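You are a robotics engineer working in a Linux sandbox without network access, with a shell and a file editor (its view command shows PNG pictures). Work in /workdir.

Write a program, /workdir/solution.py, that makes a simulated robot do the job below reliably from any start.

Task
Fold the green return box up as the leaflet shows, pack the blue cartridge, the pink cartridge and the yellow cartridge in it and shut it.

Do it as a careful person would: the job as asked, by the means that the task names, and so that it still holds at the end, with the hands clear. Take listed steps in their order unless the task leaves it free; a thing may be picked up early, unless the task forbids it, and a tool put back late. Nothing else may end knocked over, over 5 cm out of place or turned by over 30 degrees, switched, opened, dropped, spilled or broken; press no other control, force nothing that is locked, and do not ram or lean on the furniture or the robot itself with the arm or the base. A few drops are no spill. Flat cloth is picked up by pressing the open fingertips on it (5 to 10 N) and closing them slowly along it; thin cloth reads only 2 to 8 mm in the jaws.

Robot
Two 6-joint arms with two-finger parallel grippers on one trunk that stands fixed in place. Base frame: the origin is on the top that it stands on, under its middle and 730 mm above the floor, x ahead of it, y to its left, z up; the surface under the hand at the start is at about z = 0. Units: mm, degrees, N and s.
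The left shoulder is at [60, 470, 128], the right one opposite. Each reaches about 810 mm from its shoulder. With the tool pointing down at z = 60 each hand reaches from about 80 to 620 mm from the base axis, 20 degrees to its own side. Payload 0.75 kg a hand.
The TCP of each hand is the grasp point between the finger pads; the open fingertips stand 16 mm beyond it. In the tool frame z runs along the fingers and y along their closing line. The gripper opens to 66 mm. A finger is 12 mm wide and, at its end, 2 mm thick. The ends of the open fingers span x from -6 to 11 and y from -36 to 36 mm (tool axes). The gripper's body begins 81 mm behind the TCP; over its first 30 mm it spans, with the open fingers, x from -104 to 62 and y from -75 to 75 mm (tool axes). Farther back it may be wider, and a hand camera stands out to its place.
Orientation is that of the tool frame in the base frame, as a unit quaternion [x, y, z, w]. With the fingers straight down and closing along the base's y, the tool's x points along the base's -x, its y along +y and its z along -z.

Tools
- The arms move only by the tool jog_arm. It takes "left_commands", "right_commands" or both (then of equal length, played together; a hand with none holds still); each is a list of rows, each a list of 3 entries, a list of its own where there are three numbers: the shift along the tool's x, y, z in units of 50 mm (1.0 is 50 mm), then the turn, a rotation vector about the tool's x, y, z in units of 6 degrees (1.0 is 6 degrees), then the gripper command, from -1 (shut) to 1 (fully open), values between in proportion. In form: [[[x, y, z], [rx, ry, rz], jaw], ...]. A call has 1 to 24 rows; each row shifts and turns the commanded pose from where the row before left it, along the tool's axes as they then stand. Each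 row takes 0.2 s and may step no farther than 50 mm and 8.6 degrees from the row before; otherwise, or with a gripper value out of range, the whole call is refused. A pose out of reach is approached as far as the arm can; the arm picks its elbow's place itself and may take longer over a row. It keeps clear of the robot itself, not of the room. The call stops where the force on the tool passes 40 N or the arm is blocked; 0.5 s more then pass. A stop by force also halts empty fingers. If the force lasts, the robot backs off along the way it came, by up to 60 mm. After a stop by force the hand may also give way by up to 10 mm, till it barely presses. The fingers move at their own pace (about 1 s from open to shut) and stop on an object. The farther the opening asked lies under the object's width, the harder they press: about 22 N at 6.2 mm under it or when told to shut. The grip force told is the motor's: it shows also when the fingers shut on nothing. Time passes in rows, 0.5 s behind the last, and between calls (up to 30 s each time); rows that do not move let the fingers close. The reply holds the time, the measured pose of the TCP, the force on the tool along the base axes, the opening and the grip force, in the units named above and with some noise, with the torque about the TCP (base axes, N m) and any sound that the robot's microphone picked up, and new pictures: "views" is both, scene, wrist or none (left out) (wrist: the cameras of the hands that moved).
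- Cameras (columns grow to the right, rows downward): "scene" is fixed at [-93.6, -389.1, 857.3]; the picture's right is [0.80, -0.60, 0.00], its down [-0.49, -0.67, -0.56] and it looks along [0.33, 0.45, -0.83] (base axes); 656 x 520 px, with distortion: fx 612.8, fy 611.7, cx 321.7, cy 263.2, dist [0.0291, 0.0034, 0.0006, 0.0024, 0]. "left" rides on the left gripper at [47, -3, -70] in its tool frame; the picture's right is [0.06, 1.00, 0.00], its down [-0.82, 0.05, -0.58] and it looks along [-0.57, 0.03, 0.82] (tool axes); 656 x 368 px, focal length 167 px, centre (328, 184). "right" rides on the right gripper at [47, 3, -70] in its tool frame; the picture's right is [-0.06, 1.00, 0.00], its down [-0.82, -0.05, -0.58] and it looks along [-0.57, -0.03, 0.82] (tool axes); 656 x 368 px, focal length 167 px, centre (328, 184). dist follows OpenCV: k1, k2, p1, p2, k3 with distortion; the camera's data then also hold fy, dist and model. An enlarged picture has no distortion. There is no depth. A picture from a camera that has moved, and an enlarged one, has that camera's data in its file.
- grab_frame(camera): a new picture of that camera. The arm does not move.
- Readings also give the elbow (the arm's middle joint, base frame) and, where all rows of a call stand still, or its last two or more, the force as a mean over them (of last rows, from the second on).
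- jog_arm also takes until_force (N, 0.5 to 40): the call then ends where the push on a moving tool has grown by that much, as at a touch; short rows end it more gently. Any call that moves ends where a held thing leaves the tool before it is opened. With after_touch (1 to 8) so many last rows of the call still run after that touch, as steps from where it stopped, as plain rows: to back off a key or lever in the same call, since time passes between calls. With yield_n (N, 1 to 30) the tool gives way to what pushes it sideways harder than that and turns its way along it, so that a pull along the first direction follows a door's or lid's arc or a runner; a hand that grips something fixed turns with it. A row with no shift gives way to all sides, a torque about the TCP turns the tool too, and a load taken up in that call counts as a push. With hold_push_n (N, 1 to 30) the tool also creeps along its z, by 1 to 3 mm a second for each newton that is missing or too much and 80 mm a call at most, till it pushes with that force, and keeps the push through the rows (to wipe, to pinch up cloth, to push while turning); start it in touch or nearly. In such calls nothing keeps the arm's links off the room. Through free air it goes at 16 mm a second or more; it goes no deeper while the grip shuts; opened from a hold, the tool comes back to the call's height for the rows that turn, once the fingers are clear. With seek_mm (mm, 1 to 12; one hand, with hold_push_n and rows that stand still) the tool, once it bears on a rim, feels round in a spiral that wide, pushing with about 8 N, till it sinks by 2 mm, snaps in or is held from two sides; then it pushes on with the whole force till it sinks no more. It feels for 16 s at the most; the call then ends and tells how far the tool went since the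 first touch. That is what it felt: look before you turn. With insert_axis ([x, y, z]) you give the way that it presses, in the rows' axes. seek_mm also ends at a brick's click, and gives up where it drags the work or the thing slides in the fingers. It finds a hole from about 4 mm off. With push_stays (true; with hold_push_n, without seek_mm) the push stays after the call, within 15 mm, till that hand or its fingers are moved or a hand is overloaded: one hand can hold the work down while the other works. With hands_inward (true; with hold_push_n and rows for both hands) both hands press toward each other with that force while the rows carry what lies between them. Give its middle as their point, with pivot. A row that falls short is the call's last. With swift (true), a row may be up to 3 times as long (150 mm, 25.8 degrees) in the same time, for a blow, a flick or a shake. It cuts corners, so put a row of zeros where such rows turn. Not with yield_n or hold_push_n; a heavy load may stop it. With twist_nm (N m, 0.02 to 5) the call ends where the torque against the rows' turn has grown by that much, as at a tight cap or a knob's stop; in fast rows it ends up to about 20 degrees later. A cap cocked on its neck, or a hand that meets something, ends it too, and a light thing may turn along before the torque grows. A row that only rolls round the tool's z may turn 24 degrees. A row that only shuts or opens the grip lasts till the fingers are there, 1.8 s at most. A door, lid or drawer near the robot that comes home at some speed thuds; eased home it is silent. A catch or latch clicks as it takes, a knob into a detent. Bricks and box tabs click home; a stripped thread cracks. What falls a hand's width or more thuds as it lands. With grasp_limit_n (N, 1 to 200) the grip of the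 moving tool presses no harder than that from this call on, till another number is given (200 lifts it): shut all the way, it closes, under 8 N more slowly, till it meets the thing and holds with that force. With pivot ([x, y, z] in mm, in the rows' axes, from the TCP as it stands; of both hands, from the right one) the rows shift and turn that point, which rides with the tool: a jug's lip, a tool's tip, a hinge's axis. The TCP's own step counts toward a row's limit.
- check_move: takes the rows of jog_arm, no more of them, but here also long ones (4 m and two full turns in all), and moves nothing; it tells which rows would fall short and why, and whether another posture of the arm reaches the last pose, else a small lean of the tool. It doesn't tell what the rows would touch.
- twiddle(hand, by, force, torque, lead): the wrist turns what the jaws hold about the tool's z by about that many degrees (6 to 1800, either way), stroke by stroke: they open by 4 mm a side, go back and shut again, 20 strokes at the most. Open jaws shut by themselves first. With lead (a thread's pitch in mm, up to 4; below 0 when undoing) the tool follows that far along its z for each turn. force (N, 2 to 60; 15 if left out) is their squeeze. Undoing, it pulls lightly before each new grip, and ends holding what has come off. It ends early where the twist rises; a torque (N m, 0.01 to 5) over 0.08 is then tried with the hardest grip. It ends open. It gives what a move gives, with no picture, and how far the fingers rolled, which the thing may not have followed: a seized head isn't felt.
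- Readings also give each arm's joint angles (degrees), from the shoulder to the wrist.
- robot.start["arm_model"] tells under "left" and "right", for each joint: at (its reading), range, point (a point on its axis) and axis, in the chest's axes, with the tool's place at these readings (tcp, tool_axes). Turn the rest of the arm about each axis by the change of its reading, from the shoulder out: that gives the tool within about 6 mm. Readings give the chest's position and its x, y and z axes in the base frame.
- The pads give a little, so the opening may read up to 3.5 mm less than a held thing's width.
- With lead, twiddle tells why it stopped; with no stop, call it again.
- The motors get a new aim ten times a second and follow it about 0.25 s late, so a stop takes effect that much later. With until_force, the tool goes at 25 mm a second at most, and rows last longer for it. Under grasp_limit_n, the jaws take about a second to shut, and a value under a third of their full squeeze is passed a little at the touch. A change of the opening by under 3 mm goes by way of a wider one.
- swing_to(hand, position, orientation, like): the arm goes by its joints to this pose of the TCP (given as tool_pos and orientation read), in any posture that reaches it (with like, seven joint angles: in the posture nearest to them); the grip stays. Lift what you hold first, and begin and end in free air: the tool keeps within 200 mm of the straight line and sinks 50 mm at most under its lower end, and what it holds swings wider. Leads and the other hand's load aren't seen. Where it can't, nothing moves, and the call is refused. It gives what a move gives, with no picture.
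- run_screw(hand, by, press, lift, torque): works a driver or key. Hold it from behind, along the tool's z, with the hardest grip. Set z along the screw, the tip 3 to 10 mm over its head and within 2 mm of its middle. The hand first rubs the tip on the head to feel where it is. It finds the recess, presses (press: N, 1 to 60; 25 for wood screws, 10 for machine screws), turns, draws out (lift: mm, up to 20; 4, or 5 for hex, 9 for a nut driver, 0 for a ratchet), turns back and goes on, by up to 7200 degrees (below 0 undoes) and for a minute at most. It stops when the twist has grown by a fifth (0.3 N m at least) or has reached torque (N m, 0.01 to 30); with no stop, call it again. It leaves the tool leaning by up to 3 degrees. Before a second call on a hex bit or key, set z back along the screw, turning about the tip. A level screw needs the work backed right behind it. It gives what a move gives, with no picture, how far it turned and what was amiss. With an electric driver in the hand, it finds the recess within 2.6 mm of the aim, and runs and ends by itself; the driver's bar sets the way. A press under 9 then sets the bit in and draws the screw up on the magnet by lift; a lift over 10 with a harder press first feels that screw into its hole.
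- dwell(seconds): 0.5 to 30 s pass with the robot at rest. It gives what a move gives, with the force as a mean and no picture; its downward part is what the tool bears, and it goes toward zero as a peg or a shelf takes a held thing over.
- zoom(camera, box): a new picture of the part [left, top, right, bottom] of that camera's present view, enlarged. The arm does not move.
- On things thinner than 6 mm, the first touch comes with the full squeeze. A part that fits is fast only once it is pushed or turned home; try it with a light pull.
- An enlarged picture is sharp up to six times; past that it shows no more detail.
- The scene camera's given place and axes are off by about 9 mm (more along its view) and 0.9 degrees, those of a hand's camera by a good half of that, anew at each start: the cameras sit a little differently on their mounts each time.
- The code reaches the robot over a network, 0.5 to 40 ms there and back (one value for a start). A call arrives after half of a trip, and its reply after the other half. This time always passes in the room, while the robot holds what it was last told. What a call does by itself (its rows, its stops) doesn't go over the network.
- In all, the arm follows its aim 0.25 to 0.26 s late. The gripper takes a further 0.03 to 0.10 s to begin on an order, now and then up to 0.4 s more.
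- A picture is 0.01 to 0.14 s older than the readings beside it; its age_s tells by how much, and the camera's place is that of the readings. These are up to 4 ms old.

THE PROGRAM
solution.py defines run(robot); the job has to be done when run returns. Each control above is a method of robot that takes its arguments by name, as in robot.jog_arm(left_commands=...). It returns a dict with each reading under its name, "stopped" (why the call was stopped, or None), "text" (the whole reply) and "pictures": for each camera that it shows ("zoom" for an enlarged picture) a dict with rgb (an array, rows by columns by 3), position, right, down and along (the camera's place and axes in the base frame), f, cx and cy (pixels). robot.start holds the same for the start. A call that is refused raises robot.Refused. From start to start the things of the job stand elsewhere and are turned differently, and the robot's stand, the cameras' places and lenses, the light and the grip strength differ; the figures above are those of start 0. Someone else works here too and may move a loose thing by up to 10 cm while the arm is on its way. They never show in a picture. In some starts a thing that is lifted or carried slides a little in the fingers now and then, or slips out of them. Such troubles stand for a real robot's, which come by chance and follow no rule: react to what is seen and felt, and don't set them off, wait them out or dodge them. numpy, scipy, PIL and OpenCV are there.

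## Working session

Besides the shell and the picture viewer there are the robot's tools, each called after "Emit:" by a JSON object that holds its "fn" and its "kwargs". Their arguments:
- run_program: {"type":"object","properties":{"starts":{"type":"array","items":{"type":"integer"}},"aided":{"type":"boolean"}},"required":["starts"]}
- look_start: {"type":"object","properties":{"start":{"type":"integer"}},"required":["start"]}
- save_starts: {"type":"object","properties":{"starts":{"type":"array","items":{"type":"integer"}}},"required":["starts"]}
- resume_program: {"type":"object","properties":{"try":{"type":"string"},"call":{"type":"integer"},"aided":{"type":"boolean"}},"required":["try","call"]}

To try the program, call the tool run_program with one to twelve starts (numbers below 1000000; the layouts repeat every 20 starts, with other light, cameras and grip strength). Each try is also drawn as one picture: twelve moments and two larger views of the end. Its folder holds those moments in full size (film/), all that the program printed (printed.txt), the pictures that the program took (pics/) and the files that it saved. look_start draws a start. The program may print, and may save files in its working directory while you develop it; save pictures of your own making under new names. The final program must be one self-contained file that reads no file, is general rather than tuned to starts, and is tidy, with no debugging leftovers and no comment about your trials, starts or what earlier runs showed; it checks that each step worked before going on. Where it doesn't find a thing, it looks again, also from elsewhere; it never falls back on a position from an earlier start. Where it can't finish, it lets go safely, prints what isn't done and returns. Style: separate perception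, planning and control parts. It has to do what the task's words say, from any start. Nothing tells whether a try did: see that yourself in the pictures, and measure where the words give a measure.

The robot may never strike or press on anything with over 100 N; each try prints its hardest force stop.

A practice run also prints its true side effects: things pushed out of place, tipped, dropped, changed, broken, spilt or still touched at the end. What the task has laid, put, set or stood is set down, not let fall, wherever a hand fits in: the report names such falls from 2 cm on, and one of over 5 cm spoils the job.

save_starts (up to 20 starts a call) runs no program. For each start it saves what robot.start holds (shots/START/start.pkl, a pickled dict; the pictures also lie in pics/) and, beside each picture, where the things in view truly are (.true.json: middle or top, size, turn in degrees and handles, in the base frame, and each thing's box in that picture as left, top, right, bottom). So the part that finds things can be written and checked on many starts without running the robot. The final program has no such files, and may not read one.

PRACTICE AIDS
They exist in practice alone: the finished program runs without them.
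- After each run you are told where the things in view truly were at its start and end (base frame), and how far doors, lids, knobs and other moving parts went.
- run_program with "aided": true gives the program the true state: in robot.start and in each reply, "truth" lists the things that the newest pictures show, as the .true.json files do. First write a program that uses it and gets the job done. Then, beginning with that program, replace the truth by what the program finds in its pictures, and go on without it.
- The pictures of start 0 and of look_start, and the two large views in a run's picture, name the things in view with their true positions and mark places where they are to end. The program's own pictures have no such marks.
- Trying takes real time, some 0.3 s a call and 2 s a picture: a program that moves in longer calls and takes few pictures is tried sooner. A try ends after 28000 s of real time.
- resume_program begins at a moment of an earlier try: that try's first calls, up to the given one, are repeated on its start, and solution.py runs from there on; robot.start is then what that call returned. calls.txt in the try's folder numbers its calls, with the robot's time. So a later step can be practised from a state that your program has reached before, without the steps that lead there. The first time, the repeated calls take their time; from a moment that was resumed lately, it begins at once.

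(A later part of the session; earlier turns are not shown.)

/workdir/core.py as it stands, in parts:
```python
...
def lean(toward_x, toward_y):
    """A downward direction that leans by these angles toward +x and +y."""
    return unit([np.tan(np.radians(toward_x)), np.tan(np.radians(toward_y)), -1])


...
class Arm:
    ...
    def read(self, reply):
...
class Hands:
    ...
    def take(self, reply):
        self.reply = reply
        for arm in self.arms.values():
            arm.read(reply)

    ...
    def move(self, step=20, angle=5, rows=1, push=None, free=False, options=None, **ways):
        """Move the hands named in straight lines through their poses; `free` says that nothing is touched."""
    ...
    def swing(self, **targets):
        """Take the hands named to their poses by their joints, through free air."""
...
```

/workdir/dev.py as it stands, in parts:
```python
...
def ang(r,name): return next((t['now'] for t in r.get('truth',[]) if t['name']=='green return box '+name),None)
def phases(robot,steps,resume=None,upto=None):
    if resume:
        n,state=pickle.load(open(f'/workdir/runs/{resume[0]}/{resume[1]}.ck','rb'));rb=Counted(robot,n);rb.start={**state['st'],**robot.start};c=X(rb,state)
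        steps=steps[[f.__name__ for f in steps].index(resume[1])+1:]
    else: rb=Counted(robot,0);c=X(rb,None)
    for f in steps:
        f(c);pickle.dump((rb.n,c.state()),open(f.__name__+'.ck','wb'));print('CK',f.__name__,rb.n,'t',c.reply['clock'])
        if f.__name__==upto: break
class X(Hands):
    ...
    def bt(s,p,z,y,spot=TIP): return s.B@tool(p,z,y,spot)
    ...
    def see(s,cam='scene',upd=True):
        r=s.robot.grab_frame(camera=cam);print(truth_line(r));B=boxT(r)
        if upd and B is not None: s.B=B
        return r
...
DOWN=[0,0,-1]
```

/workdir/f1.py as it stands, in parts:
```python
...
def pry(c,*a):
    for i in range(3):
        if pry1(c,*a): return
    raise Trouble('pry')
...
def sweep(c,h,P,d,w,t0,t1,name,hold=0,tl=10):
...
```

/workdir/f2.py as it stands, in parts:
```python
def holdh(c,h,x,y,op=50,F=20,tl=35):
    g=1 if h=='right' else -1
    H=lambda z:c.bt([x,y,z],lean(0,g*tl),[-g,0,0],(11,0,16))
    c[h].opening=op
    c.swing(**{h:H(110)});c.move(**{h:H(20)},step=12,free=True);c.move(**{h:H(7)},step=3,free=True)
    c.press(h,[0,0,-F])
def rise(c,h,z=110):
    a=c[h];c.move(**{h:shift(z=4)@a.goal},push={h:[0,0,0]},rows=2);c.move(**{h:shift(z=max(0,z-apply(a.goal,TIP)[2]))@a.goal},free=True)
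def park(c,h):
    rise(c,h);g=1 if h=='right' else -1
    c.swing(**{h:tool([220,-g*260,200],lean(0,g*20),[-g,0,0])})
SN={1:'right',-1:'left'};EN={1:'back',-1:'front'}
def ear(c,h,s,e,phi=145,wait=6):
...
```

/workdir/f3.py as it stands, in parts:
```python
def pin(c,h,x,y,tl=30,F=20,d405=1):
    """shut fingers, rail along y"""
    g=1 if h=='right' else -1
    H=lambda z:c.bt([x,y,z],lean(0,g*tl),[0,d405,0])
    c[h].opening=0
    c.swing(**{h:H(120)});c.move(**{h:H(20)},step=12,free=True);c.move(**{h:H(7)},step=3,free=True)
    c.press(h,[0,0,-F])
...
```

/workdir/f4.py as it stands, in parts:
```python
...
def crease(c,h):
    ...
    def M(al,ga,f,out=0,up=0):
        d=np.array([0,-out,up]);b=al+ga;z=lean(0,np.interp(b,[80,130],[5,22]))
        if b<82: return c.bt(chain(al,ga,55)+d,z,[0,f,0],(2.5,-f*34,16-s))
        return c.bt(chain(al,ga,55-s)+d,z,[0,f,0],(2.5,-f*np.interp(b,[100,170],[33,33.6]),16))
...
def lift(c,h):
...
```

```bash
cd /workdir && cat dev.py f1.py f2.py f3.py f4.py e7.py mk lg last
```

```text
import pickle,builtins
np.set_printoptions(precision=1,suppress=True,linewidth=200)
_log=open('log.txt','w')
def print(*a,**k): builtins.print(*a,**k,file=_log);_log.flush()
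class Counted:
    def __init__(s,robot,n): s._r=robot;s.n=n;s.start=robot.start;s.Refused=robot.Refused
    def __getattr__(s,k):
        f=getattr(s._r,k)
        def g(**kw):
            s.n+=1;r=f(**kw)
            o=[l[:150] for l in r.get('text','').split('\n') if 'sound' in l or 'heard' in l or 'click' in l or 'thud' in l]
            if o: print('  #',s.n,o)
            return r
        return g
def truth_line(r):
    o=[]
    for t in r.get('truth',[]):
        n=t['name']
        if n=='green return box': o.insert(0,f"box{t['centre']} yaw{t['yaw']} tilt{t['tilt']}")
        elif 'now' in t and n.startswith('green'): o.append(''.join(w[0] for w in n[17:].split()).upper()+f"={t['now']:.0f}")
    return '    '+' '.join(o[:1]+sorted(o[1:]))
def boxT(r):
    b=next((t for t in r['truth'] if t['name']=='green return box'),None)
    return None if b is None else planar(b['centre'][0],b['centre'][1],b['yaw'])
def ang(r,name): return next((t['now'] for t in r.get('truth',[]) if t['name']=='green return box '+name),None)
def phases(robot,steps,resume=None,upto=None):
    if resume:
        n,state=pickle.load(open(f'/workdir/runs/{resume[0]}/{resume[1]}.ck','rb'));rb=Counted(robot,n);rb.start={**state['st'],**robot.start};c=X(rb,state)
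        steps=steps[[f.__name__ for f in steps].index(resume[1])+1:]
    else: rb=Counted(robot,0);c=X(rb,None)
    for f in steps:
        f(c);pickle.dump((rb.n,c.state()),open(f.__name__+'.ck','wb'));print('CK',f.__name__,rb.n,'t',c.reply['clock'])
        if f.__name__==upto: break
class X(Hands):
    def __init__(s,robot,state):
        Hands.__init__(s,robot)
        if state:
            s.B=state['B'];s.st=state['st']
            for h in HANDS: s[h].__dict__.update(state['a'][h])
        else:
            s.B=boxT(s.reply);s.st={k:v for k,v in s.reply.items() if k not in('pictures','truth')}
            s['left'].offsets=np.radians([0.28,-0.05,0.11,-1.13,-0.18,1.5]);s['right'].offsets=np.radians([-0.19,0.12,-0.44,-0.08,1.04,-2.5])
    def state(s): return dict(a={h:{k:v for k,v in s[h].__dict__.items() if k!='chain'} for h in HANDS},B=s.B,st=s.st)
    def bt(s,p,z,y,spot=TIP): return s.B@tool(p,z,y,spot)
    def bv(s,v): return s.B[:3,:3]@v
    def see(s,cam='scene',upd=True):
        r=s.robot.grab_frame(camera=cam);print(truth_line(r));B=boxT(r)
        if upd and B is not None: s.B=B
        return r
    def sh(s,tag,h):
        a=s[h];R=s.B[:3,:3].T
        print(tag,h[0],'#%d'%s.robot.n,'tip',apply(inverse(s.B)@a.actual,TIP),'err',-R@a.miss,'F',R@a.force,a.width)
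DOWN=[0,0,-1]
def tips(c,h):
    a=c[h];return apply(inverse(c.B)@a.actual,[(2.5,-a.width/2,16),(2.5,a.width/2,16)])
def pick(c,h,mk):
    """flip with the more central j6"""
    best=None
    for f in(1,-1):
        q=c[h].chain.posture(mk(f))
        if q is not None and(best is None or abs(q[5])<best[0]): best=(abs(q[5]),f)
    return best[1]
def pry(c,*a):
    for i in range(3):
        if pry1(c,*a): return
    raise Trouble('pry')
def pry1(c,h,P,d,w,angle,name,F=25,sq=6,wait=3):
    a=c[h];P=np.array(P,float);d=np.array(d,float);a.opening=66
    M=lambda p,t,op,f:c.bt(p,-UP*cosd(t)+d*sind(t),f*d,(2.5,-f*op/2,16))
    f=pick(c,h,lambda f:M(P,0,66,f));T=lambda:tips(c,h)[::f]
    p=P+d*(w+3.5-66)
    c.swing(**{h:M(p+UP*70,0,66,f)})
    c.move(**{h:M(p+UP*20,-6,66,f)},free=True,step=12);c.move(**{h:M(p+UP*12,-6,66,f)},step=3,free=True);c.settle(h)
    c.move(**{h:M(p+UP*7.5,-6,66,f)},step=2,rows=3,push={h:[0,0,-7]});zo=T()[1,2];o=f'pry {name} f{f} {T().ravel()}'
    c.move(**{h:M(p+UP*(zo+2.8),0,66,f)},rows=4,push={h:[0,0,-F]});zi=T()[0,2];t=0
    for k in range(4):
        gap=T()[1,2]-zo-0.3
        if abs(gap)<0.25: break
        t-=np.degrees(gap/66)*.9;c.move(**{h:M(p+UP*zi,t,66,f)},rows=2)
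    o+=f' k{k} {T().ravel()}'
    c.grip(h,w-sq);o+=f' w{a.width} F{c.reply[h+"_grasp_force"]}'
    p=apply(inverse(c.B)@a.goal,(2.5,-f*a.width/2,16));wd=a.width
    c.move(**{h:[M(p,t,wd,f) for t in np.linspace(t,angle,14)]});o+=f' -> {ang(c.reply,name)} w{a.width} F{c.reply[h+"_grasp_force"]} {T()[0]}'
    ok=c.reply[h+'_grasp_force']>2
    if wait: c.take(c.robot.dwell(seconds=wait))
    c.grip(h,66);c.move(**{h:shift(z=3)@a.goal},push={h:[0,0,0]},rows=2);c.move(**{h:M(p+UP*50,10,wd,f)});print(o,'rest',ang(c.reply,name));c.see();return ok
def hold(c,x,y=-35,op=66,F=20):
    H=lambda z:c.bt([x,y,z],lean(0,35),[-1,0,0],(11,0,16))
    c['right'].opening=op
    c.swing(right=H(100));c.move(right=H(20),step=12,free=True);c.move(right=H(7),step=3,free=True)
    c.press('right',[0,0,-F])
def sweep(c,h,P,d,w,t0,t1,name,hold=0,tl=10):
    a=c[h];P=np.array(P,float)+UP*1.5;d=np.array(d,float);a.opening=66
    s=min(13,w*sind(t0)-2)
    def M(t,f,out=0,up=0):
        r=d*cosd(t)+UP*sind(t);n=-d*sind(t)+UP*cosd(t)
        z=-UP*cosd(tl)-d*sind(tl)
        if t<90-tl: return c.bt(P+r*(w-2)-n*1.5+d*out+UP*up,z,f*d,(2.5,f*34,16-s))
        return c.bt(P+r*(w-2-s)-n*2+d*out+UP*up,z,f*d,(2.5,f*33,16))
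    f=pick(c,h,lambda f:M(t0,f))
    c.move(**{h:[shift(z=max(0,85-a.goal[2,3]))@a.goal,M(t0,f,9,75),M(t0,f,9,10)]},free=True);c.move(**{h:M(t0,f,9)},step=4,free=True);c.settle(h)
    ts=np.linspace(t0,t1,int((t1-t0)/6)+2)
    c.move(**{h:[M(t0,f,4)]+[M(t,f) for t in ts]});o=truth_line(c.reply)
    while hold>0: c.take(c.robot.dwell(seconds=min(hold,30)));hold-=30;o+='.'
    c.move(**{h:[M(t,f) for t in np.linspace(t1,t1*.5,8)[1:]]+[M(t1*.5,f,8,0),M(t1*.5,f,8,40)]})
    print('sweep',t1,hold,o,'rest',ang(c.reply,name))
def holdh(c,h,x,y,op=50,F=20,tl=35):
    g=1 if h=='right' else -1
    H=lambda z:c.bt([x,y,z],lean(0,g*tl),[-g,0,0],(11,0,16))
    c[h].opening=op
    c.swing(**{h:H(110)});c.move(**{h:H(20)},step=12,free=True);c.move(**{h:H(7)},step=3,free=True)
    c.press(h,[0,0,-F])
def rise(c,h,z=110):
    a=c[h];c.move(**{h:shift(z=4)@a.goal},push={h:[0,0,0]},rows=2);c.move(**{h:shift(z=max(0,z-apply(a.goal,TIP)[2]))@a.goal},free=True)
def park(c,h):
    rise(c,h);g=1 if h=='right' else -1
    c.swing(**{h:tool([220,-g*260,200],lean(0,g*20),[-g,0,0])})
SN={1:'right',-1:'left'};EN={1:'back',-1:'front'}
def ear(c,h,s,e,phi=145,wait=6):
    a=c[h];name=f'{SN[s]} {EN[e]} ear';th=min(ang(c.reply,SN[s]+' side') or 84,84)
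    U=np.array([s*cosd(th),0,sind(th)]);N=np.array([-s*sind(th),0,cosd(th)]);H=np.array([s*81.5,e*58.3,1.5])
    def M(p,u=41):
        D=np.array([0,e,0])*cosd(p)+N*sind(p);return c.bt(H+U*u+D*38,-U,np.cross(-U,D))
    a.opening=34;c.swing(**{h:M(0,100)});c.move(**{h:M(0)},step=10,free=True);c.settle(h)
    c.grip(h,0,grasp_limit_n=8);o=f'{name} w{a.width}'
    c.move(**{h:[M(p) for p in np.linspace(0,phi,22)[1:]]},angle=8);o+=truth_line(c.reply)
    c.take(c.robot.dwell(seconds=wait))
    c.move(**{h:[M(p) for p in np.linspace(phi,88,9)[1:]]},angle=8);c.grip(h,22,grasp_limit_n=200);c.move(**{h:M(88,100)})
    print(o,'rest',ang(c.reply,name))
def chain(al,ga,r):
    e=lambda b:np.array([0,-cosd(b),sind(b)]);n=lambda b:np.array([0,sind(b),cosd(b)])
    return np.array([0,-61.5,1.5])+58.2*e(al)+6.6*e(al+ga/2)+r*e(al+ga)-1.5*n(al+ga)
def roll(c,h):
    a=c[h];g0=ang(c.reply,'inner wall');s=12;a.opening=0
    def M(al,ga,op,t=None,out=0,up=0):
        b=al+ga;t=np.interp(b,[90,215],[35,0]) if t is None else t
        z=lean(0,t);d=np.array([0,-out,up])
        if b<77: return c.bt(chain(al,ga,55)+d,z,[0,f,0],(2.5,f*(op/2+1+s*.4),16-s))
        return c.bt(chain(al,ga,55-s/cosd(22))+d,z,[0,f,0],(2.5,f*(op/2+np.interp(b,[150,200],[1,0])),16))
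    f=1;q1=a.chain.posture(M(0,g0,0));f=-1;q2=a.chain.posture(M(0,g0,0));f=1 if q2 is None or(q1 is not None and abs(q1[5])<abs(q2[5])) else -1
    c.swing(**{h:M(0,g0,0,out=10,up=80)});c.move(**{h:M(0,g0,0,out=10,up=10)},free=True);c.move(**{h:M(0,g0,0,out=10)},step=4,free=True);c.settle(h)
    c.move(**{h:M(0,g0,0)},step=3)
    for al,ga,op in[(8,30,0),(15,38,0),(30,52,0),(50,65,0),(70,80,0),(85,90,0),(90,100,48),(90,115,48),(90,130,42),(90,145,34),(90,160,24),(90,172,14),(90,180,0)]:
        if op>a.opening:
            a.opening=op;c.move(**{h:M(*last,op)},rows=6)
        a.opening=op;c.move(**{h:M(al,ga,max(op,9.6) if ga>170 else op)},step=6,rows=3);last=al,ga;print(al,ga,a.width,c.reply[h+'_grasp_force'],a.miss,truth_line(c.reply))
        if ga in(65,90,130): c.see(upd=False)
    c.grip(h,0);print(a.width);c.see();c.grip(h,30);rise(c,h);c.see()
def pin(c,h,x,y,tl=30,F=20,d405=1):
    """shut fingers, rail along y"""
    g=1 if h=='right' else -1
    H=lambda z:c.bt([x,y,z],lean(0,g*tl),[0,d405,0])
    c[h].opening=0
    c.swing(**{h:H(120)});c.move(**{h:H(20)},step=12,free=True);c.move(**{h:H(7)},step=3,free=True)
    c.press(h,[0,0,-F])
def crease(c,h):
    a=c[h];g0=ang(c.reply,'inner wall');s=12;a.opening=66;tl=5
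    def M(ga,f,out=0,up=0):
        d=np.array([0,-out,up]);z=lean(0,tl)
        if ga<85: return c.bt(chain(0,ga,55)+d,z,[0,f,0],(2.5,-f*34,16-s))
        return c.bt(chain(0,ga,55-s)+d,z,[0,f,0],(2.5,-f*np.interp(ga,[100,170],[33,33.6]),16))
    f=pick(c,h,lambda f:M(g0,f))
    c.swing(**{h:M(g0,f,10,90)});c.move(**{h:M(g0,f,10,10)},free=True);c.move(**{h:M(g0,f,10)},step=4,free=True);c.settle(h)
    c.move(**{h:M(g0,f,3)},step=3);g=g0
    for g1 in(45,80,120,160,186):
        c.move(**{h:[M(x,f) for x in np.linspace(g,g1,7)[1:]]});g=g1;print(g1,a.miss,truth_line(c.reply))
    c.take(c.robot.dwell(seconds=8));c.see(upd=False)
    c.move(**{h:[M(x,f) for x in np.linspace(186,95,10)[1:]]+[M(95,f,6,0),M(95,f,6,50)]});c.see()
def raisefw(c,h):
    a=c[h];a.opening=0;t=42;A=np.array([0,-61.5,1.5])
    e=lambda b:np.array([0,-cosd(b),sind(b)]);n=lambda b:np.array([0,sind(b),cosd(b)])
    def M(al,f,out=0,up=0):
        d=np.array([0,-out,up]);s=np.interp(al,[25,70],[4,13])
        if al<70: return c.bt(A+e(al+4.5)*np.interp(al,[0,40],[60.5,62])+d,lean(0,t),[0,f,0],(2.5,f*(1.1+s*.4),16-s))
        return c.bt(A+e(al)*48+n(al)*2+d,lean(0,t),[0,f,0],(2.5,f*1.1,16))
    a0=ang(c.reply,'front wall');f=pick(c,h,lambda f:M(a0,f))
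    c.swing(**{h:M(a0,f,14,90)});c.move(**{h:M(a0,f,14,10)},free=True);c.move(**{h:M(a0,f,14,2)},step=4,free=True);c.settle(h)
    c.move(**{h:[M(a0,f,10,-1),M(a0,f,0,-1)]},step=2);g=a0;print(a.miss,truth_line(c.reply))
    for g1 in(15,40,60,75,88,96):
        c.move(**{h:[M(x,f) for x in np.linspace(g,g1,5)[1:]]});g=g1;print(g1,a.miss,truth_line(c.reply))
    c.take(c.robot.dwell(seconds=8));c.see(upd=False)
    c.move(**{h:[M(x,f) for x in np.linspace(96,50,7)[1:]]+[M(50,f,15,0),M(50,f,15,50)]});c.see()
def cup(c,h):
    a=c[h];A=np.array([0,-61.5,1.5])
    e=lambda b:np.array([0,-cosd(b),sind(b)]);n=lambda b:np.array([0,sind(b),cosd(b)])
    def M(al,r,t,op,f,out=0,back=0):
        z=lean(0,t);return c.bt(A+e(al)*r-n(al)*(1.5+out)-z*back,z,[0,f,0],(2.5,-f*op/2,16))
    a0=ang(c.reply,'front wall');f=pick(c,h,lambda f:M(a0,48,40,66,f));a.opening=66
    c.swing(**{h:M(a0,48,40,66,f,8,60)});c.move(**{h:M(a0,48,40,66,f,8)},step=8,free=True);c.settle(h)
    for al,r,t,op in[(a0,48,40,66),(75,48,32,66),(90,48,20,66),(90,48,10,60),(90,46,0,54),(90,38,0,48),(90,28,0,41),(90,22,0,32),(90,18,0,22),(90,17,0,14)]:
        a.opening=op;c.move(**{h:M(al,r,t,op,f)},step=5,rows=3);print(al,r,t,a.width,c.reply[h+'_grasp_force'],a.miss,truth_line(c.reply))
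    a.opening=0;c.move(**{h:M(90,17,0,9.6,f)},rows=3);c.grip(h,0);print(a.width);c.see(upd=False)
    c.grip(h,30);rise(c,h);c.see()
A_=np.array([0,-61.5,1.5])
e_=lambda b:np.array([0,-cosd(b),sind(b)]);n_=lambda b:np.array([0,sind(b),cosd(b)])
def chain(al,ga,r):
    wt=min(12,ga/4);return A_+58.2*e_(al)+6.6*e_(al+wt)+r*e_(al+ga)-1.5*n_(al+ga)
def crease(c,h):
    a=c[h];g0=ang(c.reply,'inner wall');s=12;a.opening=66
    def M(al,ga,f,out=0,up=0):
        d=np.array([0,-out,up]);b=al+ga;z=lean(0,np.interp(b,[80,130],[5,22]))
        if b<82: return c.bt(chain(al,ga,55)+d,z,[0,f,0],(2.5,-f*34,16-s))
        return c.bt(chain(al,ga,55-s)+d,z,[0,f,0],(2.5,-f*np.interp(b,[100,170],[33,33.6]),16))
    f=pick(c,h,lambda f:M(0,g0,f))
    c.swing(**{h:M(0,g0,f,10,90)});c.move(**{h:M(0,g0,f,10,10)},free=True);c.move(**{h:M(0,g0,f,10)},step=4,free=True);c.settle(h)
    c.move(**{h:M(0,g0,f,3)},step=3);g=(0,g0)
    for g1,w in[((2,45),0),((6,72),0),((48,80),4),((22,98),0),((12,130),0),((10,172),8)]:
        c.move(**{h:[M(*x,f) for x in np.linspace(g,g1,7)[1:]]});g=g1;print(g1,a.miss,truth_line(c.reply))
        if w: c.take(c.robot.dwell(seconds=w))
    c.move(**{h:[M(*x,f) for x in np.linspace(g,(16,90),10)[1:]]+[M(16,90,f,12,0)]});c.see()
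def lift(c,h):
    a=c[h];a.opening=66;t=15;f=1 if (inverse(c.B)@a.goal)[1,1]>0 else -1
    a0=ang(c.reply,'front wall');s0=min(13,65*sind(a0)-1)
    def N(al,out=0,up=0):
        d=np.array([0,-out,up]);s=np.interp(al,[30,70],[s0,14])
        if al<72: return c.bt(A_+e_(al)*65+d,lean(0,t),[0,f,0],(2.5,-f*(33+s*.07),16-s))
        return c.bt(A_+e_(al)*52+d,lean(0,t),[0,f,0],(2.5,-f*33,16))
    c.move(**{h:[N(a0,12,45),N(a0,12,8)]},free=True);c.move(**{h:N(a0,10)},step=4,free=True);c.settle(h);g=a0
    for g1 in(30,45,60,75,90):
        c.move(**{h:[N(x) for x in np.linspace(g,g1,5)]},step=4);g=g1;print(g1,a.miss,truth_line(c.reply))
    c.see(upd=False)
def cup(c,h,rows):
    a=c[h];f=1 if (inverse(c.B)@a.goal)[1,1]>0 else -1
    M=lambda r,t,op:c.bt(A_+e_(90)*r-n_(90)*1,lean(0,t),[0,f,0],(2.5,-f*max(op,9.6)/2,16))
    for r,t,op in rows:
        a.opening=op;c.move(**{h:M(r,t,op)},step=5,rows=3);print(r,t,a.width,c.reply[h+'_grasp_force'],a.miss,truth_line(c.reply))
def iw(c): pass
def creased(c):
    rise(c,'left');c.swing(right=c.bt([0,-190,120],lean(0,10),[0,1,0]));pin(c,'left',0,38,40);c.see();crease(c,'right')
def raised(c): lift(c,'right')
def cupped(c):
    h='right';cup(c,h,[(52,15,50),(42,15,50),(33,15,48),(26,15,44),(21,15,40)])
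    rise(c,'left',40);c.move(left=shift(y=60,z=60)@c['left'].goal);c.see()
    cup(c,h,[(23,5,32),(22,0,22),(20,0,14),(20,0,0),(20,0,0),(16,0,0)]);c.see();c.grip(h,30);rise(c,h);c.see()
def run(robot): phases(robot,[iw,creased,raised,cupped],('034_start13','iw'))
#!/bin/bash
cd /workdir; cat core.py dev.py "$@" > solution.py; python -c "import ast;ast.parse(open('solution.py').read())"
#!/bin/bash
cat $(/workdir/last $1)/log.txt | sed 's/ [A-Z]*=-\?0\b//g; s/\.0\b//g; s/  */ /g; s/\[ /[/g' | sed ':a;N;$!ba;s/\n box/ | box/g'
#!/bin/bash
ls -d /workdir/runs/* | tail -${1:-1} | head -1
```

```bash
cd /workdir && ls runs/038_start13 runs/038_start13/pics runs/038_start13/film && ./lg && ls v | tail -30 && cat shots/13/pics/*scene*.true.json | head -150
```

```text
runs/038_start13:
calls.txt
creased.ck
cupped.ck
film
film.png
log.txt
pics
printed.txt
raised.ck
solution.py

runs/038_start13/film:
00_331s.png
01_331s.png
02_344s.png
03_344s.png
04_363s.png
05_379s.png
06_395s.png
07_405s.png
08_413s.png
09_413s.png
10_417s.png
11_417s.png

runs/038_start13/pics:
222_scene.json
222_scene.png
231_scene.json
231_scene.png
250_scene.json
250_scene.png
262_scene.json
262_scene.png
271_scene.json
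271_scene.png
278_scene.json
278_scene.png
282_scene.json
282_scene.png
 box[204, 67, 1] yaw-4 tilt0 IW=16 LBE=85 LFE=84 LS=81 RBE=86 RFE=85 RS=81
(2, 45) [-1.7 4. 0. ] box[204, 67, 1] yaw-4 tilt0 FW=3 IW=32 LBE=85 LFE=84 LS=81 RBE=86 RFE=85 RS=81 WT=8
(6, 72) [-3.4 3.8 0.3] box[204, 67, 1] yaw-4 tilt0 FW=9 IW=51 LBE=85 LFE=84 LS=81 RBE=86 RFE=85 RS=81 WT=13
(48, 80) [-3.8 2.2 -1.7] box[204, 67, 1] yaw-4 tilt0 FW=51 IW=59 LBE=85 LFE=84 LS=81 RBE=86 RFE=85 RS=81 WT=13
(22, 98) [-3.8 -0.5 -5.8] box[204, 67, 1] yaw-4 tilt0 FW=30 IW=77 LBE=85 LFE=84 LS=81 RBE=86 RFE=85 RS=81 WT=11
(12, 130) [-4.1 -0.2 -2.1] box[204, 67, 1] yaw-4 tilt0 FW=18 IW=118 LBE=85 LFE=84 LS=81 RBE=86 RFE=85 RS=81 WT=11
(10, 172) [-4.4 -1.1 -5.1] box[204, 67, 1] yaw-4 tilt0 FW=14 IW=155 LBE=85 LFE=86 LS=81 RBE=86 RFE=85 RS=81 WT=15 | box[205, 67, 1] yaw-4 tilt0 FW=19 IW=92 LBE=85 LFE=86 LS=81 RBE=86 RFE=85 RS=81 WT=5
CK creased 211 t 379.1
30 [-1.4 0.5 -2.8] box[205, 67, 1] yaw-4 tilt0 FW=31 IW=92 LBE=85 LFE=86 LS=81 RBE=86 RFE=85 RS=81 WT=5
45 [-1.5 1.5 -0.6] box[205, 67, 1] yaw-4 tilt0 FW=44 IW=92 LBE=85 LFE=86 LS=81 RBE=86 RFE=85 RS=81 WT=5
60 [-1.8 2. -0.3] box[205, 67, 1] yaw-4 tilt0 FW=59 IW=92 LBE=85 LFE=86 LS=81 RBE=86 RFE=85 RS=81 WT=5
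75 [-1.9 2.5 0.6] box[205, 67, 1] yaw-4 tilt0 FW=74 IW=92 LBE=85 LFE=86 LS=81 RBE=86 RFE=86 RS=80 WT=5
90 [-1.9 2.4 0.1] box[205, 67, 1] yaw-4 tilt0 FW=89 IW=92 LBE=85 LFE=90 LS=81 RBE=86 RFE=90 RS=80 WT=5 | box[205, 67, 1] yaw-4 tilt0 FW=89 IW=92 LBE=85 LFE=90 LS=81 RBE=86 RFE=90 RS=80 WT=5
CK raised 223 t 395.3
52 15 50.4 1 [-2. 0.1 0. ] box[205, 67, 1] yaw-4 tilt0 FW=91 IW=88 LBE=85 LFE=91 LS=80 RBE=86 RFE=91 RS=80 WT=4
42 15 50.4 0.9 [-1.8 0.4 -4.1] box[205, 67, 1] yaw-4 tilt0 FW=90 IW=94 LBE=85 LFE=91 LS=80 RBE=86 RFE=91 RS=80 WT=5
33 15 48.9 2.5 [-1.3 0.1 -8.4] box[205, 67, 1] yaw-4 tilt0 FW=91 IW=100 LBE=85 LFE=92 LS=80 RBE=86 RFE=91 RS=80 WT=5
26 15 46.4 7.2 [-1.5 -1.1 -12.5] box[205, 67, 1] yaw-4 tilt0 FW=90 IW=106 LBE=85 LFE=91 LS=81 RBE=86 RFE=90 RS=80 WT=5
21 15 41.4 12.5 [-1.8 -1.1 -16.6] box[205, 67, 1] yaw-4 tilt0 FW=90 IW=109 LBE=85 LFE=90 LS=81 RBE=86 RFE=90 RS=81 WT=6
 CUT stopped in row 2 (right hand): the held thing left the tool; the commanded pose is now the measured one [] | box[206, 74, 2] yaw-4 tilt0 FW=90 IW=114 LBE=85 LFE=90 LS=83 RBE=86 RFE=90 RS=83 WT=8
 CUT stopped in row 3 (right hand): the held thing left the tool; the commanded pose is now the measured one []
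23 5 33.7 2.3 [0. 0. 0.] box[207, 82, 2] yaw-3 tilt0 FW=90 IW=116 LBE=85 LFE=90 LS=83 RBE=86 RFE=90 RS=83 WT=8
22 0 24 12.4 [-4.7 -8.3 -25.6] box[208, 82, 2] yaw-3 tilt0 FW=90 IW=120 LBE=84 LFE=90 LS=84 RBE=86 RFE=90 RS=84 WT=11
20 0 19.5 26.7 [-4.2 -9.3 -27.4] box[208, 81, 2] yaw-3 tilt0 FW=90 IW=122 LBE=84 LFE=90 LS=85 RBE=86 RFE=90 RS=85 WT=16
20 0 18.6 22.2 [-4.3 -10.1 -27.4] box[208, 80, 2] yaw-3 tilt0 FW=90 IW=122 LBE=84 LFE=90 LS=85 RBE=86 RFE=90 RS=85 WT=18
20 0 15.7 27.5 [-4.1 -9.2 -27.2] box[208, 80, 2] yaw-3 tilt0 FW=90 IW=126 LBE=84 LFE=90 LS=86 RBE=86 RFE=90 RS=86 WT=20
16 0 14.9 24.3 [-4.1 -8.8 -31.1] box[208, 80, 2] yaw-3 tilt0 FW=90 IW=126 LBE=84 LFE=90 LS=86 RBE=86 RFE=90 RS=86 WT=22 | box[208, 80, 2] yaw-3 tilt0 FW=90 IW=126 LBE=84 LFE=90 LS=86 RBE=86 RFE=90 RS=86 WT=22 | box[207, 89, 4] yaw-3 tilt1 BW=1 FW=53 IW=96 LBE=84 LFE=86 LS=84 RBE=85 RFE=86 RS=82 WT=8
CK cupped 243 t 416.8
a.png
b.png
m0.png
m1.png
rect.png
{"time_s": 0.0, "things": [{"name": "green return box", "centre": [295.0, 174.0, 2.0], "size": [163.0, 123.0, 3.0], "yaw": -7.0, "tilt": 0, "foot_top_z": [0.0, 3.0], "box": [261, 220, 393, 308]}, {"name": "blue cartridge", "centre": [189.0, -112.0, 8.0], "size": [66.0, 39.0, 16.0], "yaw": 153.0, "tilt": 0, "foot_top_z": [0.0, 16.0], "box": [346, 420, 404, 456]}, {"name": "green return box inside", "top": [295.0, 176.0, 3.0], "size": [136.0, 86.0], "yaw": -7.0}, {"name": "pink cartridge", "centre": [448.0, -62.0, 8.0], "size": [66.0, 39.0, 16.0], "yaw": 85.0, "tilt": 0, "foot_top_z": [0.0, 16.0], "box": [485, 297, 531, 346]}, {"name": "yellow cartridge", "centre": [424.0, -152.0, 8.0], "size": [66.0, 39.0, 16.0], "yaw": 16.0, "tilt": 0, "foot_top_z": [0.0, 16.0], "box": [516, 349, 548, 393]}, {"name": "green return box right side", "centre":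 [404.0, 160.0, 2.0], "moves": "turns", "axis": [-0.12, -0.99, 0.0], "pivot": [375.0, 164.0, 2.0], "now": -0.0, "shut_open": [90.0, 0.0], "box": [357, 211, 426, 271]}, {"name": "green return box right front ear", "centre": [393.0, 73.0, 2.0], "handles": [[386.0, 51.0, 2.0]], "moves": "turns", "axis": [-0.99, 0.12, 0.0], "pivot": [398.0, 102.0, 2.0], "now": -0.0, "shut_open": [90.0, 0.0], "box": [394, 259, 440, 298]}, {"name": "green return box right back ear", "centre": [415.0, 247.0, 2.0], "handles": [[413.0, 270.0, 2.0]], "moves": "turns", "axis": [0.99, -0.12, 0.0], "pivot": [412.0, 218.0, 2.0], "now": 0.0, "shut_open": [90.0, 0.0], "box": [344, 191, 388, 221]}, {"name": "green return box front wall", "centre": [283.0, 84.0, 2.0], "moves": "turns", "axis": [-0.99, 0.12, 0.0], "pivot": [287.0, 113.0, 2.0], "now": -0.0, "shut_open": [90.0, 0.0], "box": [292, 271, 414, 338]}, {"name": "green return box back wall", "centre": [306.0, 264.0, 2.0], "moves": "turns", "axis": [0.99, -0.12, 0.0], "pivot": [302.0, 235.0, 2.0], "now": -0.0, "shut_open": [90.0, 0.0], "box": [248, 198, 357, 251]}, {"name": "green return box wall top", "centre": [279.0, 52.0, 2.0], "moves": "turns", "axis": [-0.99, 0.12, 0.0], "pivot": [280.0, 55.0, 2.0], "now": -0.0, "shut_open": [90.0, 0.0], "box": [310, 300, 413, 340]}, {"name": "green return box inner wall", "centre": [275.0, 20.0, 2.0], "handles": [[273.0, -1.0, 2.0]], "moves": "turns", "axis": [-0.99, 0.12, 0.0], "pivot": [279.0, 48.0, 2.0], "now": -0.0, "shut_open": [90.0, 0.0], "box": [311, 302, 431, 371]}, {"name": "green return box right lid wing", "centre": [414.0, 340.0, 2.0], "handles": [[436.0, 352.0, 2.0]], "moves": "turns", "axis": [-0.12, -0.99, 0.0], "pivot": [393.0, 339.0, 2.0], "now": 0.0, "shut_open": [90.0, 0.0], "box": [314, 161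, 350, 197]}, {"name": "green return box lid", "centre": [316.0, 349.0, 2.0], "moves": "turns", "axis": [0.99, -0.12, 0.0], "pivot": [309.0, 293.0, 2.0], "now": -0.0, "shut_open": [90.0, 0.0], "box": [227, 160, 339, 226]}, {"name": "leaflet", "centre": [598.0, 319.0, 133.0], "size": [420.0, 193.0, 265.0], "yaw": -88.0, "tilt": 0, "foot_top_z": [0.0, 265.0], "box": [320, -2, 579, 235]}, {"name": "green return box left side", "centre": [185.0, 187.0, 2.0], "moves": "turns", "axis": [0.12, 0.99, 0.0], "pivot": [214.0, 184.0, 2.0], "now": -0.0, "shut_open": [90.0, 0.0], "box": [226, 253, 291, 319]}]}
```

```bash
cd /workdir && python mos.py v/a.png 2 1.0 runs/038_start13/pics/250_scene.png runs/038_start13/pics/262_scene.png runs/038_start13/pics/278_scene.png runs/038_start13/pics/282_scene.png; cat mos.py
```

```text
import sys,glob
from PIL import Image, ImageDraw
def mos(fs,out,cols=2,scale=1.0):
    ims=[Image.open(f).convert('RGB') for f in fs]
    ims=[i.resize((int(i.size[0]*scale),int(i.size[1]*scale)),Image.LANCZOS) for i in ims]
    W=max(i.size[0] for i in ims);H=max(i.size[1] for i in ims)
    m=Image.new('RGB',(cols*W,((len(ims)+cols-1)//cols)*H))
    for k,i in enumerate(ims):
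        ImageDraw.Draw(i).text((3,3),fs[k].split('/')[-1],fill=(255,255,0))
        m.paste(i,((k%cols)*W,(k//cols)*H))
    m.save(out)
if __name__=='__main__':
    mos(sys.argv[4:],sys.argv[1],int(sys.argv[2]),float(sys.argv[3]))
```

View /workdir/v/a.png

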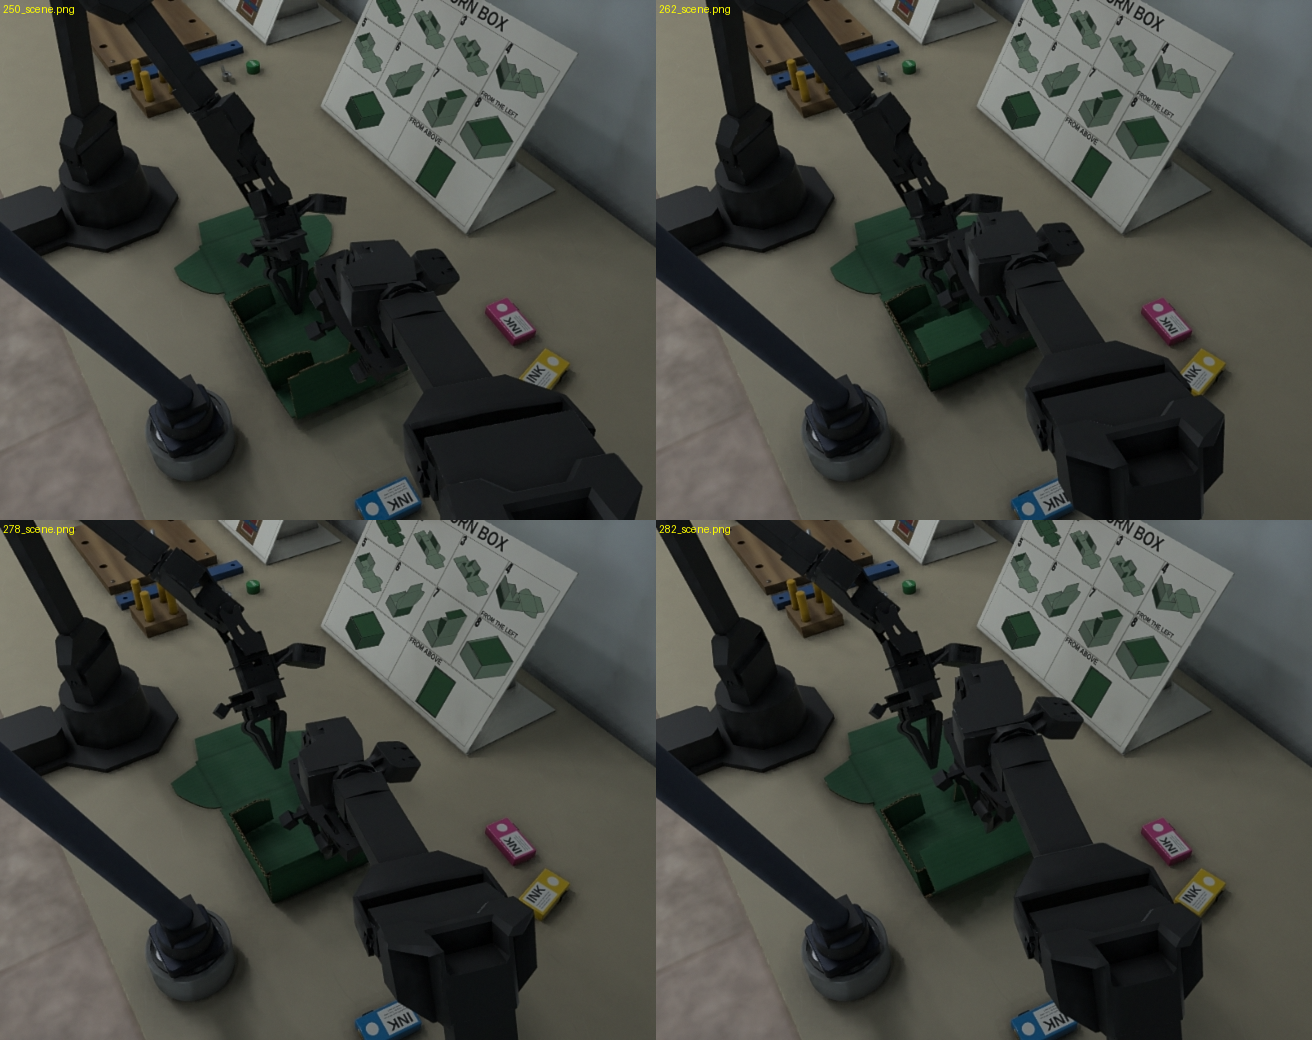

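```bash
cd /workdir && tail -25 runs/034_start13/solution.py; echo; cat runs/034_start13/log.txt | cut -c1-220; ls runs
```

```text
    c.move(**{h:M(0,g0,0)},step=3)
    for al,ga,op in[(8,30,0),(15,38,0),(30,52,0),(50,65,0),(70,80,0),(85,90,0),(90,100,48),(90,115,48),(90,130,42),(90,145,34),(90,160,24),(90,172,14),(90,180,0)]:
        if op>a.opening:
            a.opening=op;c.move(**{h:M(*last,op)},rows=6)
        a.opening=op;c.move(**{h:M(al,ga,max(op,9.6) if ga>170 else op)},step=6,rows=3);last=al,ga;print(al,ga,a.width,c.reply[h+'_grasp_force'],a.miss,truth_line(c.reply))
        if ga in(65,90,130): c.see(upd=False)
    c.grip(h,0);print(a.width);c.see();c.grip(h,30);rise(c,h);c.see()
def drag(c): pass
def sides(c):
    c.see();pry(c,'left',[81.5,0,0],[1,0,0],59,40,'right side');pry(c,'left',[-81.5,20,0],[-1,0,0],59,40,'left side')
    c.swing(left=c.bt([110,30,100],DOWN,[1,0,0]))
    for s in(1,-1):
        holdh(c,'right',-20*s,-40);c.see();n=SN[s]+' side'
        sweep(c,'left',[81.5*s,25,0],[s,0,0],59,ang(c.reply,n),149,n,8);rise(c,'left');rise(c,'right',40)
    c.see()
def ears(c):
    holdh(c,'right',0,-110)
    for s in(1,-1): ear(c,'left',s,1)
    park(c,'right');c.see();holdh(c,'left',0,120);c.see()
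    for s in(1,-1): ear(c,'right',s,-1)
    park(c,'left');c.see()
def iw(c):
    pry(c,'right',[0,-126.3,0],[0,-1,0],57.2,40,'inner wall');holdh(c,'left',0,95);c.see()
def front(c): roll(c,'right')
def run(robot): phases(robot,[drag,sides,ears,iw,front],('024_start13','drag'))

    box[202.0, 60.0, 2.0] yaw-4.0 tilt0 BW=-0 FW=0 IW=0 L=-0 LBE=0 LFE=0 LS=0 RBE=0 RFE=0 RS=0 WT=0
pry right side f1 [ 78.6   1.    8.3 143.8   0.9   1.4] k1 [ 78.1   1.1   4.  143.9   1.4   1.9] w57.2 F11.6 -> 42.0 w54.7 F14.3 [81.6  0.4  5.6] rest 17.8
    box[199.0, 60.0, 2.0] yaw-4.0 tilt0 BW=0 FW=0 IW=-0 L=-0 LFE=0 LS=0 RBE=0 RFE=0 RLW=0 RS=18 WT=-0
pry left side f-1 [ -78.7   20.7    9.3 -143.9   20.5    2.6] k1 [ -78.5   21.2    4.4 -144.3   22.     2.8] w57.0 F12.7 -> 41.4 w54.6 F14.0 [-81.9  21.    5.8] rest 19.0
    box[201.0, 59.0, 2.0] yaw-3.0 tilt0 BW=0 FW=0 IW=-0 L=-0 LBE=0 LFE=0 LLW=0 LS=19 RBE=0 RS=18 WT=-0
    box[202.0, 59.0, 2.0] yaw-3.0 tilt0 BW=0 FW=0 IW=-0 LBE=0 LFE=0 LS=19 RBE=0 RFE=0 RLW=0 RS=18 WT=-0
sweep 149 -22     box[202.0, 60.0, 2.0] yaw-3.0 tilt0 BW=0 FW=0 IW=-0 L=-0 LBE=0 LFE=0 LS=19 RBE=-2 RFE=-2 RS=136 WT=-0. rest 80.4
    box[202.0, 61.0, 2.0] yaw-3.0 tilt0 BW=0 FW=0 IW=-0 LBE=0 LFE=0 LS=19 RBE=-1 RFE=-1 RLW=0 RS=80 WT=-0
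sweep 149 -22     box[202.0, 61.0, 2.0] yaw-3.0 tilt0 BW=0 FW=0 IW=-0 L=-0 LBE=-4 LFE=-4 LS=137 RBE=-1 RFE=-1 RS=80 WT=-0. rest 82.3
    box[202.0, 61.0, 2.0] yaw-4.0 tilt0 BW=0 FW=0 IW=-0 LBE=-1 LFE=-1 LLW=0 LS=82 RBE=-1 RFE=-1 RS=80 WT=-0
CK sides 93 t 154.3
right back ear w2.3    box[202.0, 62.0, 2.0] yaw-3.0 tilt0 BW=-0 FW=-0 IW=-0 LBE=-1 LFE=-1 LS=82 RBE=147 RFE=-1 RLW=0 RS=81 WT=1 rest 86.6
left back ear w2.2    box[202.0, 62.0, 2.0] yaw-4.0 tilt1 BW=-1 FW=1 IW=-0 LBE=144 LFE=-1 LLW=0 LS=83 RBE=87 RFE=-1 RS=80 WT=1 rest 85.2
    box[202.0, 63.0, 2.0] yaw-4.0 tilt0 BW=-0 FW=0 L=0 LBE=85 LFE=-1 LLW=0 LS=82 RBE=87 RFE=-1 RS=80 WT=1
    box[202.0, 62.0, 2.0] yaw-4.0 tilt0 BW=-0 FW=0 L=0 LBE=85 LF=0 LLW=0 LS=82 RBE=87 RFE=-1 RLW=0 RS=80
right front ear w2.3    box[202.0, 62.0, 2.0] yaw-4.0 tilt0 BW=0 FW=0 L=0 LBE=85 LF=0 LLW=0 RBE=86 RFE=144 RLW=0 RS=81 WT=1 rest 84.9
left front ear w2.3    box[202.0, 61.0, 2.0] yaw-4.0 tilt0 BW=-0 FW=0 L=0 LBE=85 LFE=145 LLW=0 LS=83 RBE=86 RFE=85 RLW=0 WT=1 rest 85.5
    box[202.0, 61.0, 2.0] yaw-4.0 tilt0 BW=-0 FW=0 IW=-0 L=0 LBE=85 LFE=86 LS=83 RBE=86 RFE=85 RS=80 WT=1
CK ears 160 t 293.8
pry inner wall f-1 [   0.3 -121.6    7.9    0.2 -187.1    1. ] k1 [   0.3 -121.9    3.6   -0.  -187.7    1.5] w54.1 F8.3 -> 37.4 w52.9 F6.0 [  -0.  -125.5    5.4] rest 16.5
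    box[203.0, 68.0, 2.0] yaw-4.0 tilt0 FW=0 IW=16 L=0 LBE=85 LF=0 LFE=84 LS=81 RBE=86 RFE=85 RS=81 WT=-0
    box[204.0, 67.0, 2.0] yaw-4.0 tilt0 BW=0 FW=0 IW=16 L=0 LBE=85 LFE=84 LLW=0 LS=81 RBE=86 RFE=85 WT=-0
CK iw 184 t 330.6
8 30 0.0 22.1 [-0.1  0.3  0.3]     box[204.0, 67.0, 2.0] yaw-4.0 tilt0 BW=0 FW=5 IW=28 L=0 LBE=85 LFE=84 LLW=0 LS=81 RBE=86 RFE=85 WT=7
15 38 0.0 23.1 [0.  0.7 0.5]     box[204.0, 67.0, 2.0] yaw-4.0 tilt1 BW=1 FW=10 IW=35 L=0 LBE=85 LFE=84 LLW=0 LS=81 RBE=86 RFE=85 WT=11
30 52 0.0 22.4 [0.7 2.  1.3]     box[204.0, 68.0, 13.0] yaw-4.0 tilt10 BW=10 FW=14 IW=42 L=0 LBE=85 LFE=84 LLW=0 LS=81 RBE=86 RFE=85 WT=12
50 65 0.0 22.2 [1.6 2.1 1.3]     box[204.0, 68.0, 14.0] yaw-4.0 tilt12 BW=12 FW=56 IW=22 L=0 LBE=85 LFE=84 LLW=0 LS=81 RBE=86 RFE=85 WT=4
    box[204.0, 68.0, 14.0] yaw-4.0 tilt12 BW=12 FW=56 IW=22 L=0 LBE=85 LFE=84 LLW=0 LS=81 RBE=86 RFE=85 WT=4
70 80 0.0 22.8 [ 3.1  3.6 -0.5]     box[204.0, 67.0, 9.0] yaw-4.0 tilt7 BW=7 FW=94 IW=22 L=0 LBE=85 LFE=112 LS=80 RBE=86 RFE=110 RS=80 WT=6
85 90 0.0 22.6 [ 2.4  2.2 -1.7]     box[204.0, 67.0, 2.0] yaw-4.0 tilt1 BW=1 FW=108 IW=35 L=0 LBE=85 LFE=148 LS=65 RBE=86 RFE=147 RS=65 WT=19
    box[204.0, 67.0, 2.0] yaw-4.0 tilt1 BW=1 FW=108 IW=35 L=0 LBE=85 LFE=148 LS=65 RBE=86 RFE=147 RS=65 WT=19
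90 100 48.4 0.1 [ 2.8 -4.1 -9.3]     box[204.0, 67.0, 2.0] yaw-4.0 tilt0 BW=0 FW=105 IW=47 L=0 LBE=85 LFE=140 LS=65 RBE=86 RFE=140 RS=65 WT=23
90 115 48.5 1.5 [  2.5  -8.  -15.6]     box[204.0, 66.0, 2.0] yaw-4.0 tilt0 BW=0 FW=107 IW=51 L=0 LBE=85 LFE=147 LS=66 RBE=86 RFE=147 RS=66 WT=24
90 130 42.6 2.0 [  2.1 -13.3 -24.4]     box[204.0, 66.0, 1.0] yaw-4.0 tilt0 BW=0 FW=106 IW=53 L=0 LBE=85 LFE=149 LS=67 RBE=86 RFE=149 RS=67 WT=24
    box[204.0, 66.0, 1.0] yaw-4.0 tilt0 BW=0 FW=106 IW=53 L=0 LBE=85 LFE=149 LS=67 RBE=86 RFE=149 RS=67 WT=24
90 145 36.7 7.6 [  2.  -18.3 -32.1]     box[204.0, 66.0, 2.0] yaw-4.0 tilt0 BW=0 FW=106 IW=56 L=0 LBE=85 LFE=150 LS=67 RBE=86 RFE=150 RS=67 WT=24
90 160 29.2 16.0 [  1.7 -19.5 -38.4]     box[204.0, 66.0, 2.0] yaw-4.0 tilt0 BW=0 FW=106 IW=60 L=0 LBE=85 LFE=151 LS=67 RBE=86 RFE=151 RS=67 WT=21
90 172 25.7 31.0 [  1.5 -21.4 -41.5]     box[204.0, 66.0, 1.0] yaw-4.0 tilt0 BW=0 FW=106 IW=63 L=0 LBE=85 LFE=152 LS=68 RBE=86 RFE=152 RS=68 WT=18
90 180 24.4 31.4 [  1.6 -24.3 -42.6]     box[204.0, 66.0, 1.0] yaw-4.0 tilt0 BW=0 FW=106 IW=64 L=0 LBE=85 LFE=152 LS=67 RBE=86 RFE=152 RS=67 WT=17
24.3
    box[204.0, 66.0, 1.0] yaw-4.0 tilt0 BW=0 FW=106 IW=65 L=0 LBE=85 LFE=152 LS=67 RBE=86 RFE=152 RS=67 WT=16
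    box[204.0, 66.0, 2.0] yaw-4.0 tilt0 BW=0 FW=78 IW=37 L=0 LBE=85 LFE=91 LLW=0 LS=66 RBE=86 RFE=91 WT=11
CK front 215 t 366.5
002_start17
003_start1
004_start1
005_start13
006_start13
007_start13
008_start1
009_start13
010_start13
011_start13
012_start13
013_start13
014_start13
015_start13
016_start13
017_start13
018_start13
019_start13
020_start13
021_start13
022_start13
023_start1007
023_start13
023_start4
024_start13
025_start13
026_start13
027_start13
028_start13
029_start13
030_start13
031_start13
032_start13
033_start13
034_start13
035_start13
036_start13
037_start13
038_start13
```

```bash
cd /workdir && python - <<'E'
s=open('f2.py').read()
s=s.replace("th=min(ang(c.reply,SN[s]+' side') or 84,84)","th=min(ang(c.reply,SN[s]+' side') or 88,88);p0=ang(c.reply,name) or 0")
s=s.replace("c.swing(**{h:M(0,100)});c.move(**{h:M(0)},step=10,free=True)","c.swing(**{h:M(p0,100)});c.move(**{h:M(p0)},step=10,free=True)")
s=s.replace("np.linspace(0,phi,22)","np.linspace(p0,phi,24)")
s=s[:s.index('def chain')]
open('f2.py','w').write(s)
s=open('f3.py').read();open('f3.py','w').write(s[:s.index('def crease')])
E
cat > e7.py <<'E'
def drag(c): pass
def pried(c):
    c.see();pry(c,'left',[81.5,0,0],[1,0,0],59,40,'right side');pry(c,'left',[-81.5,20,0],[-1,0,0],59,40,'left side')
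def sides(c):
    c.swing(left=c.bt([110,30,100],DOWN,[1,0,0]))
    for s in(1,-1):
        holdh(c,'right',-20*s,-40);c.see();n=SN[s]+' side'
        sweep(c,'left',[81.5*s,25,0],[s,0,0],59,ang(c.reply,n),163,n,8);rise(c,'left');rise(c,'right',40)
    c.see()
def ears(c):
    holdh(c,'right',0,-110);c.take(c.see())
    for s in(1,-1): ear(c,'left',s,1)
    park(c,'right');c.see();holdh(c,'left',0,120);c.take(c.see())
    for s in(1,-1): ear(c,'right',s,-1)
    park(c,'left');c.see()
def iw(c):
    pry(c,'right',[0,-126.3,0],[0,-1,0],57.2,40,'inner wall')
def creased(c):
    c.swing(right=c.bt([0,-190,120],lean(0,10),[0,1,0]));pin(c,'left',0,38,40);c.see();crease(c,'right')
def raised(c): lift(c,'right')
def run(robot): phases(robot,[drag,pried,sides,ears,iw,creased,raised],('024_start13','drag'))
E
sed -i 's/c.take(c.see())/c.see()/g' e7.py
./mk f1.py f2.py f3.py f4.py e7.py
```

```text
(no output)
```

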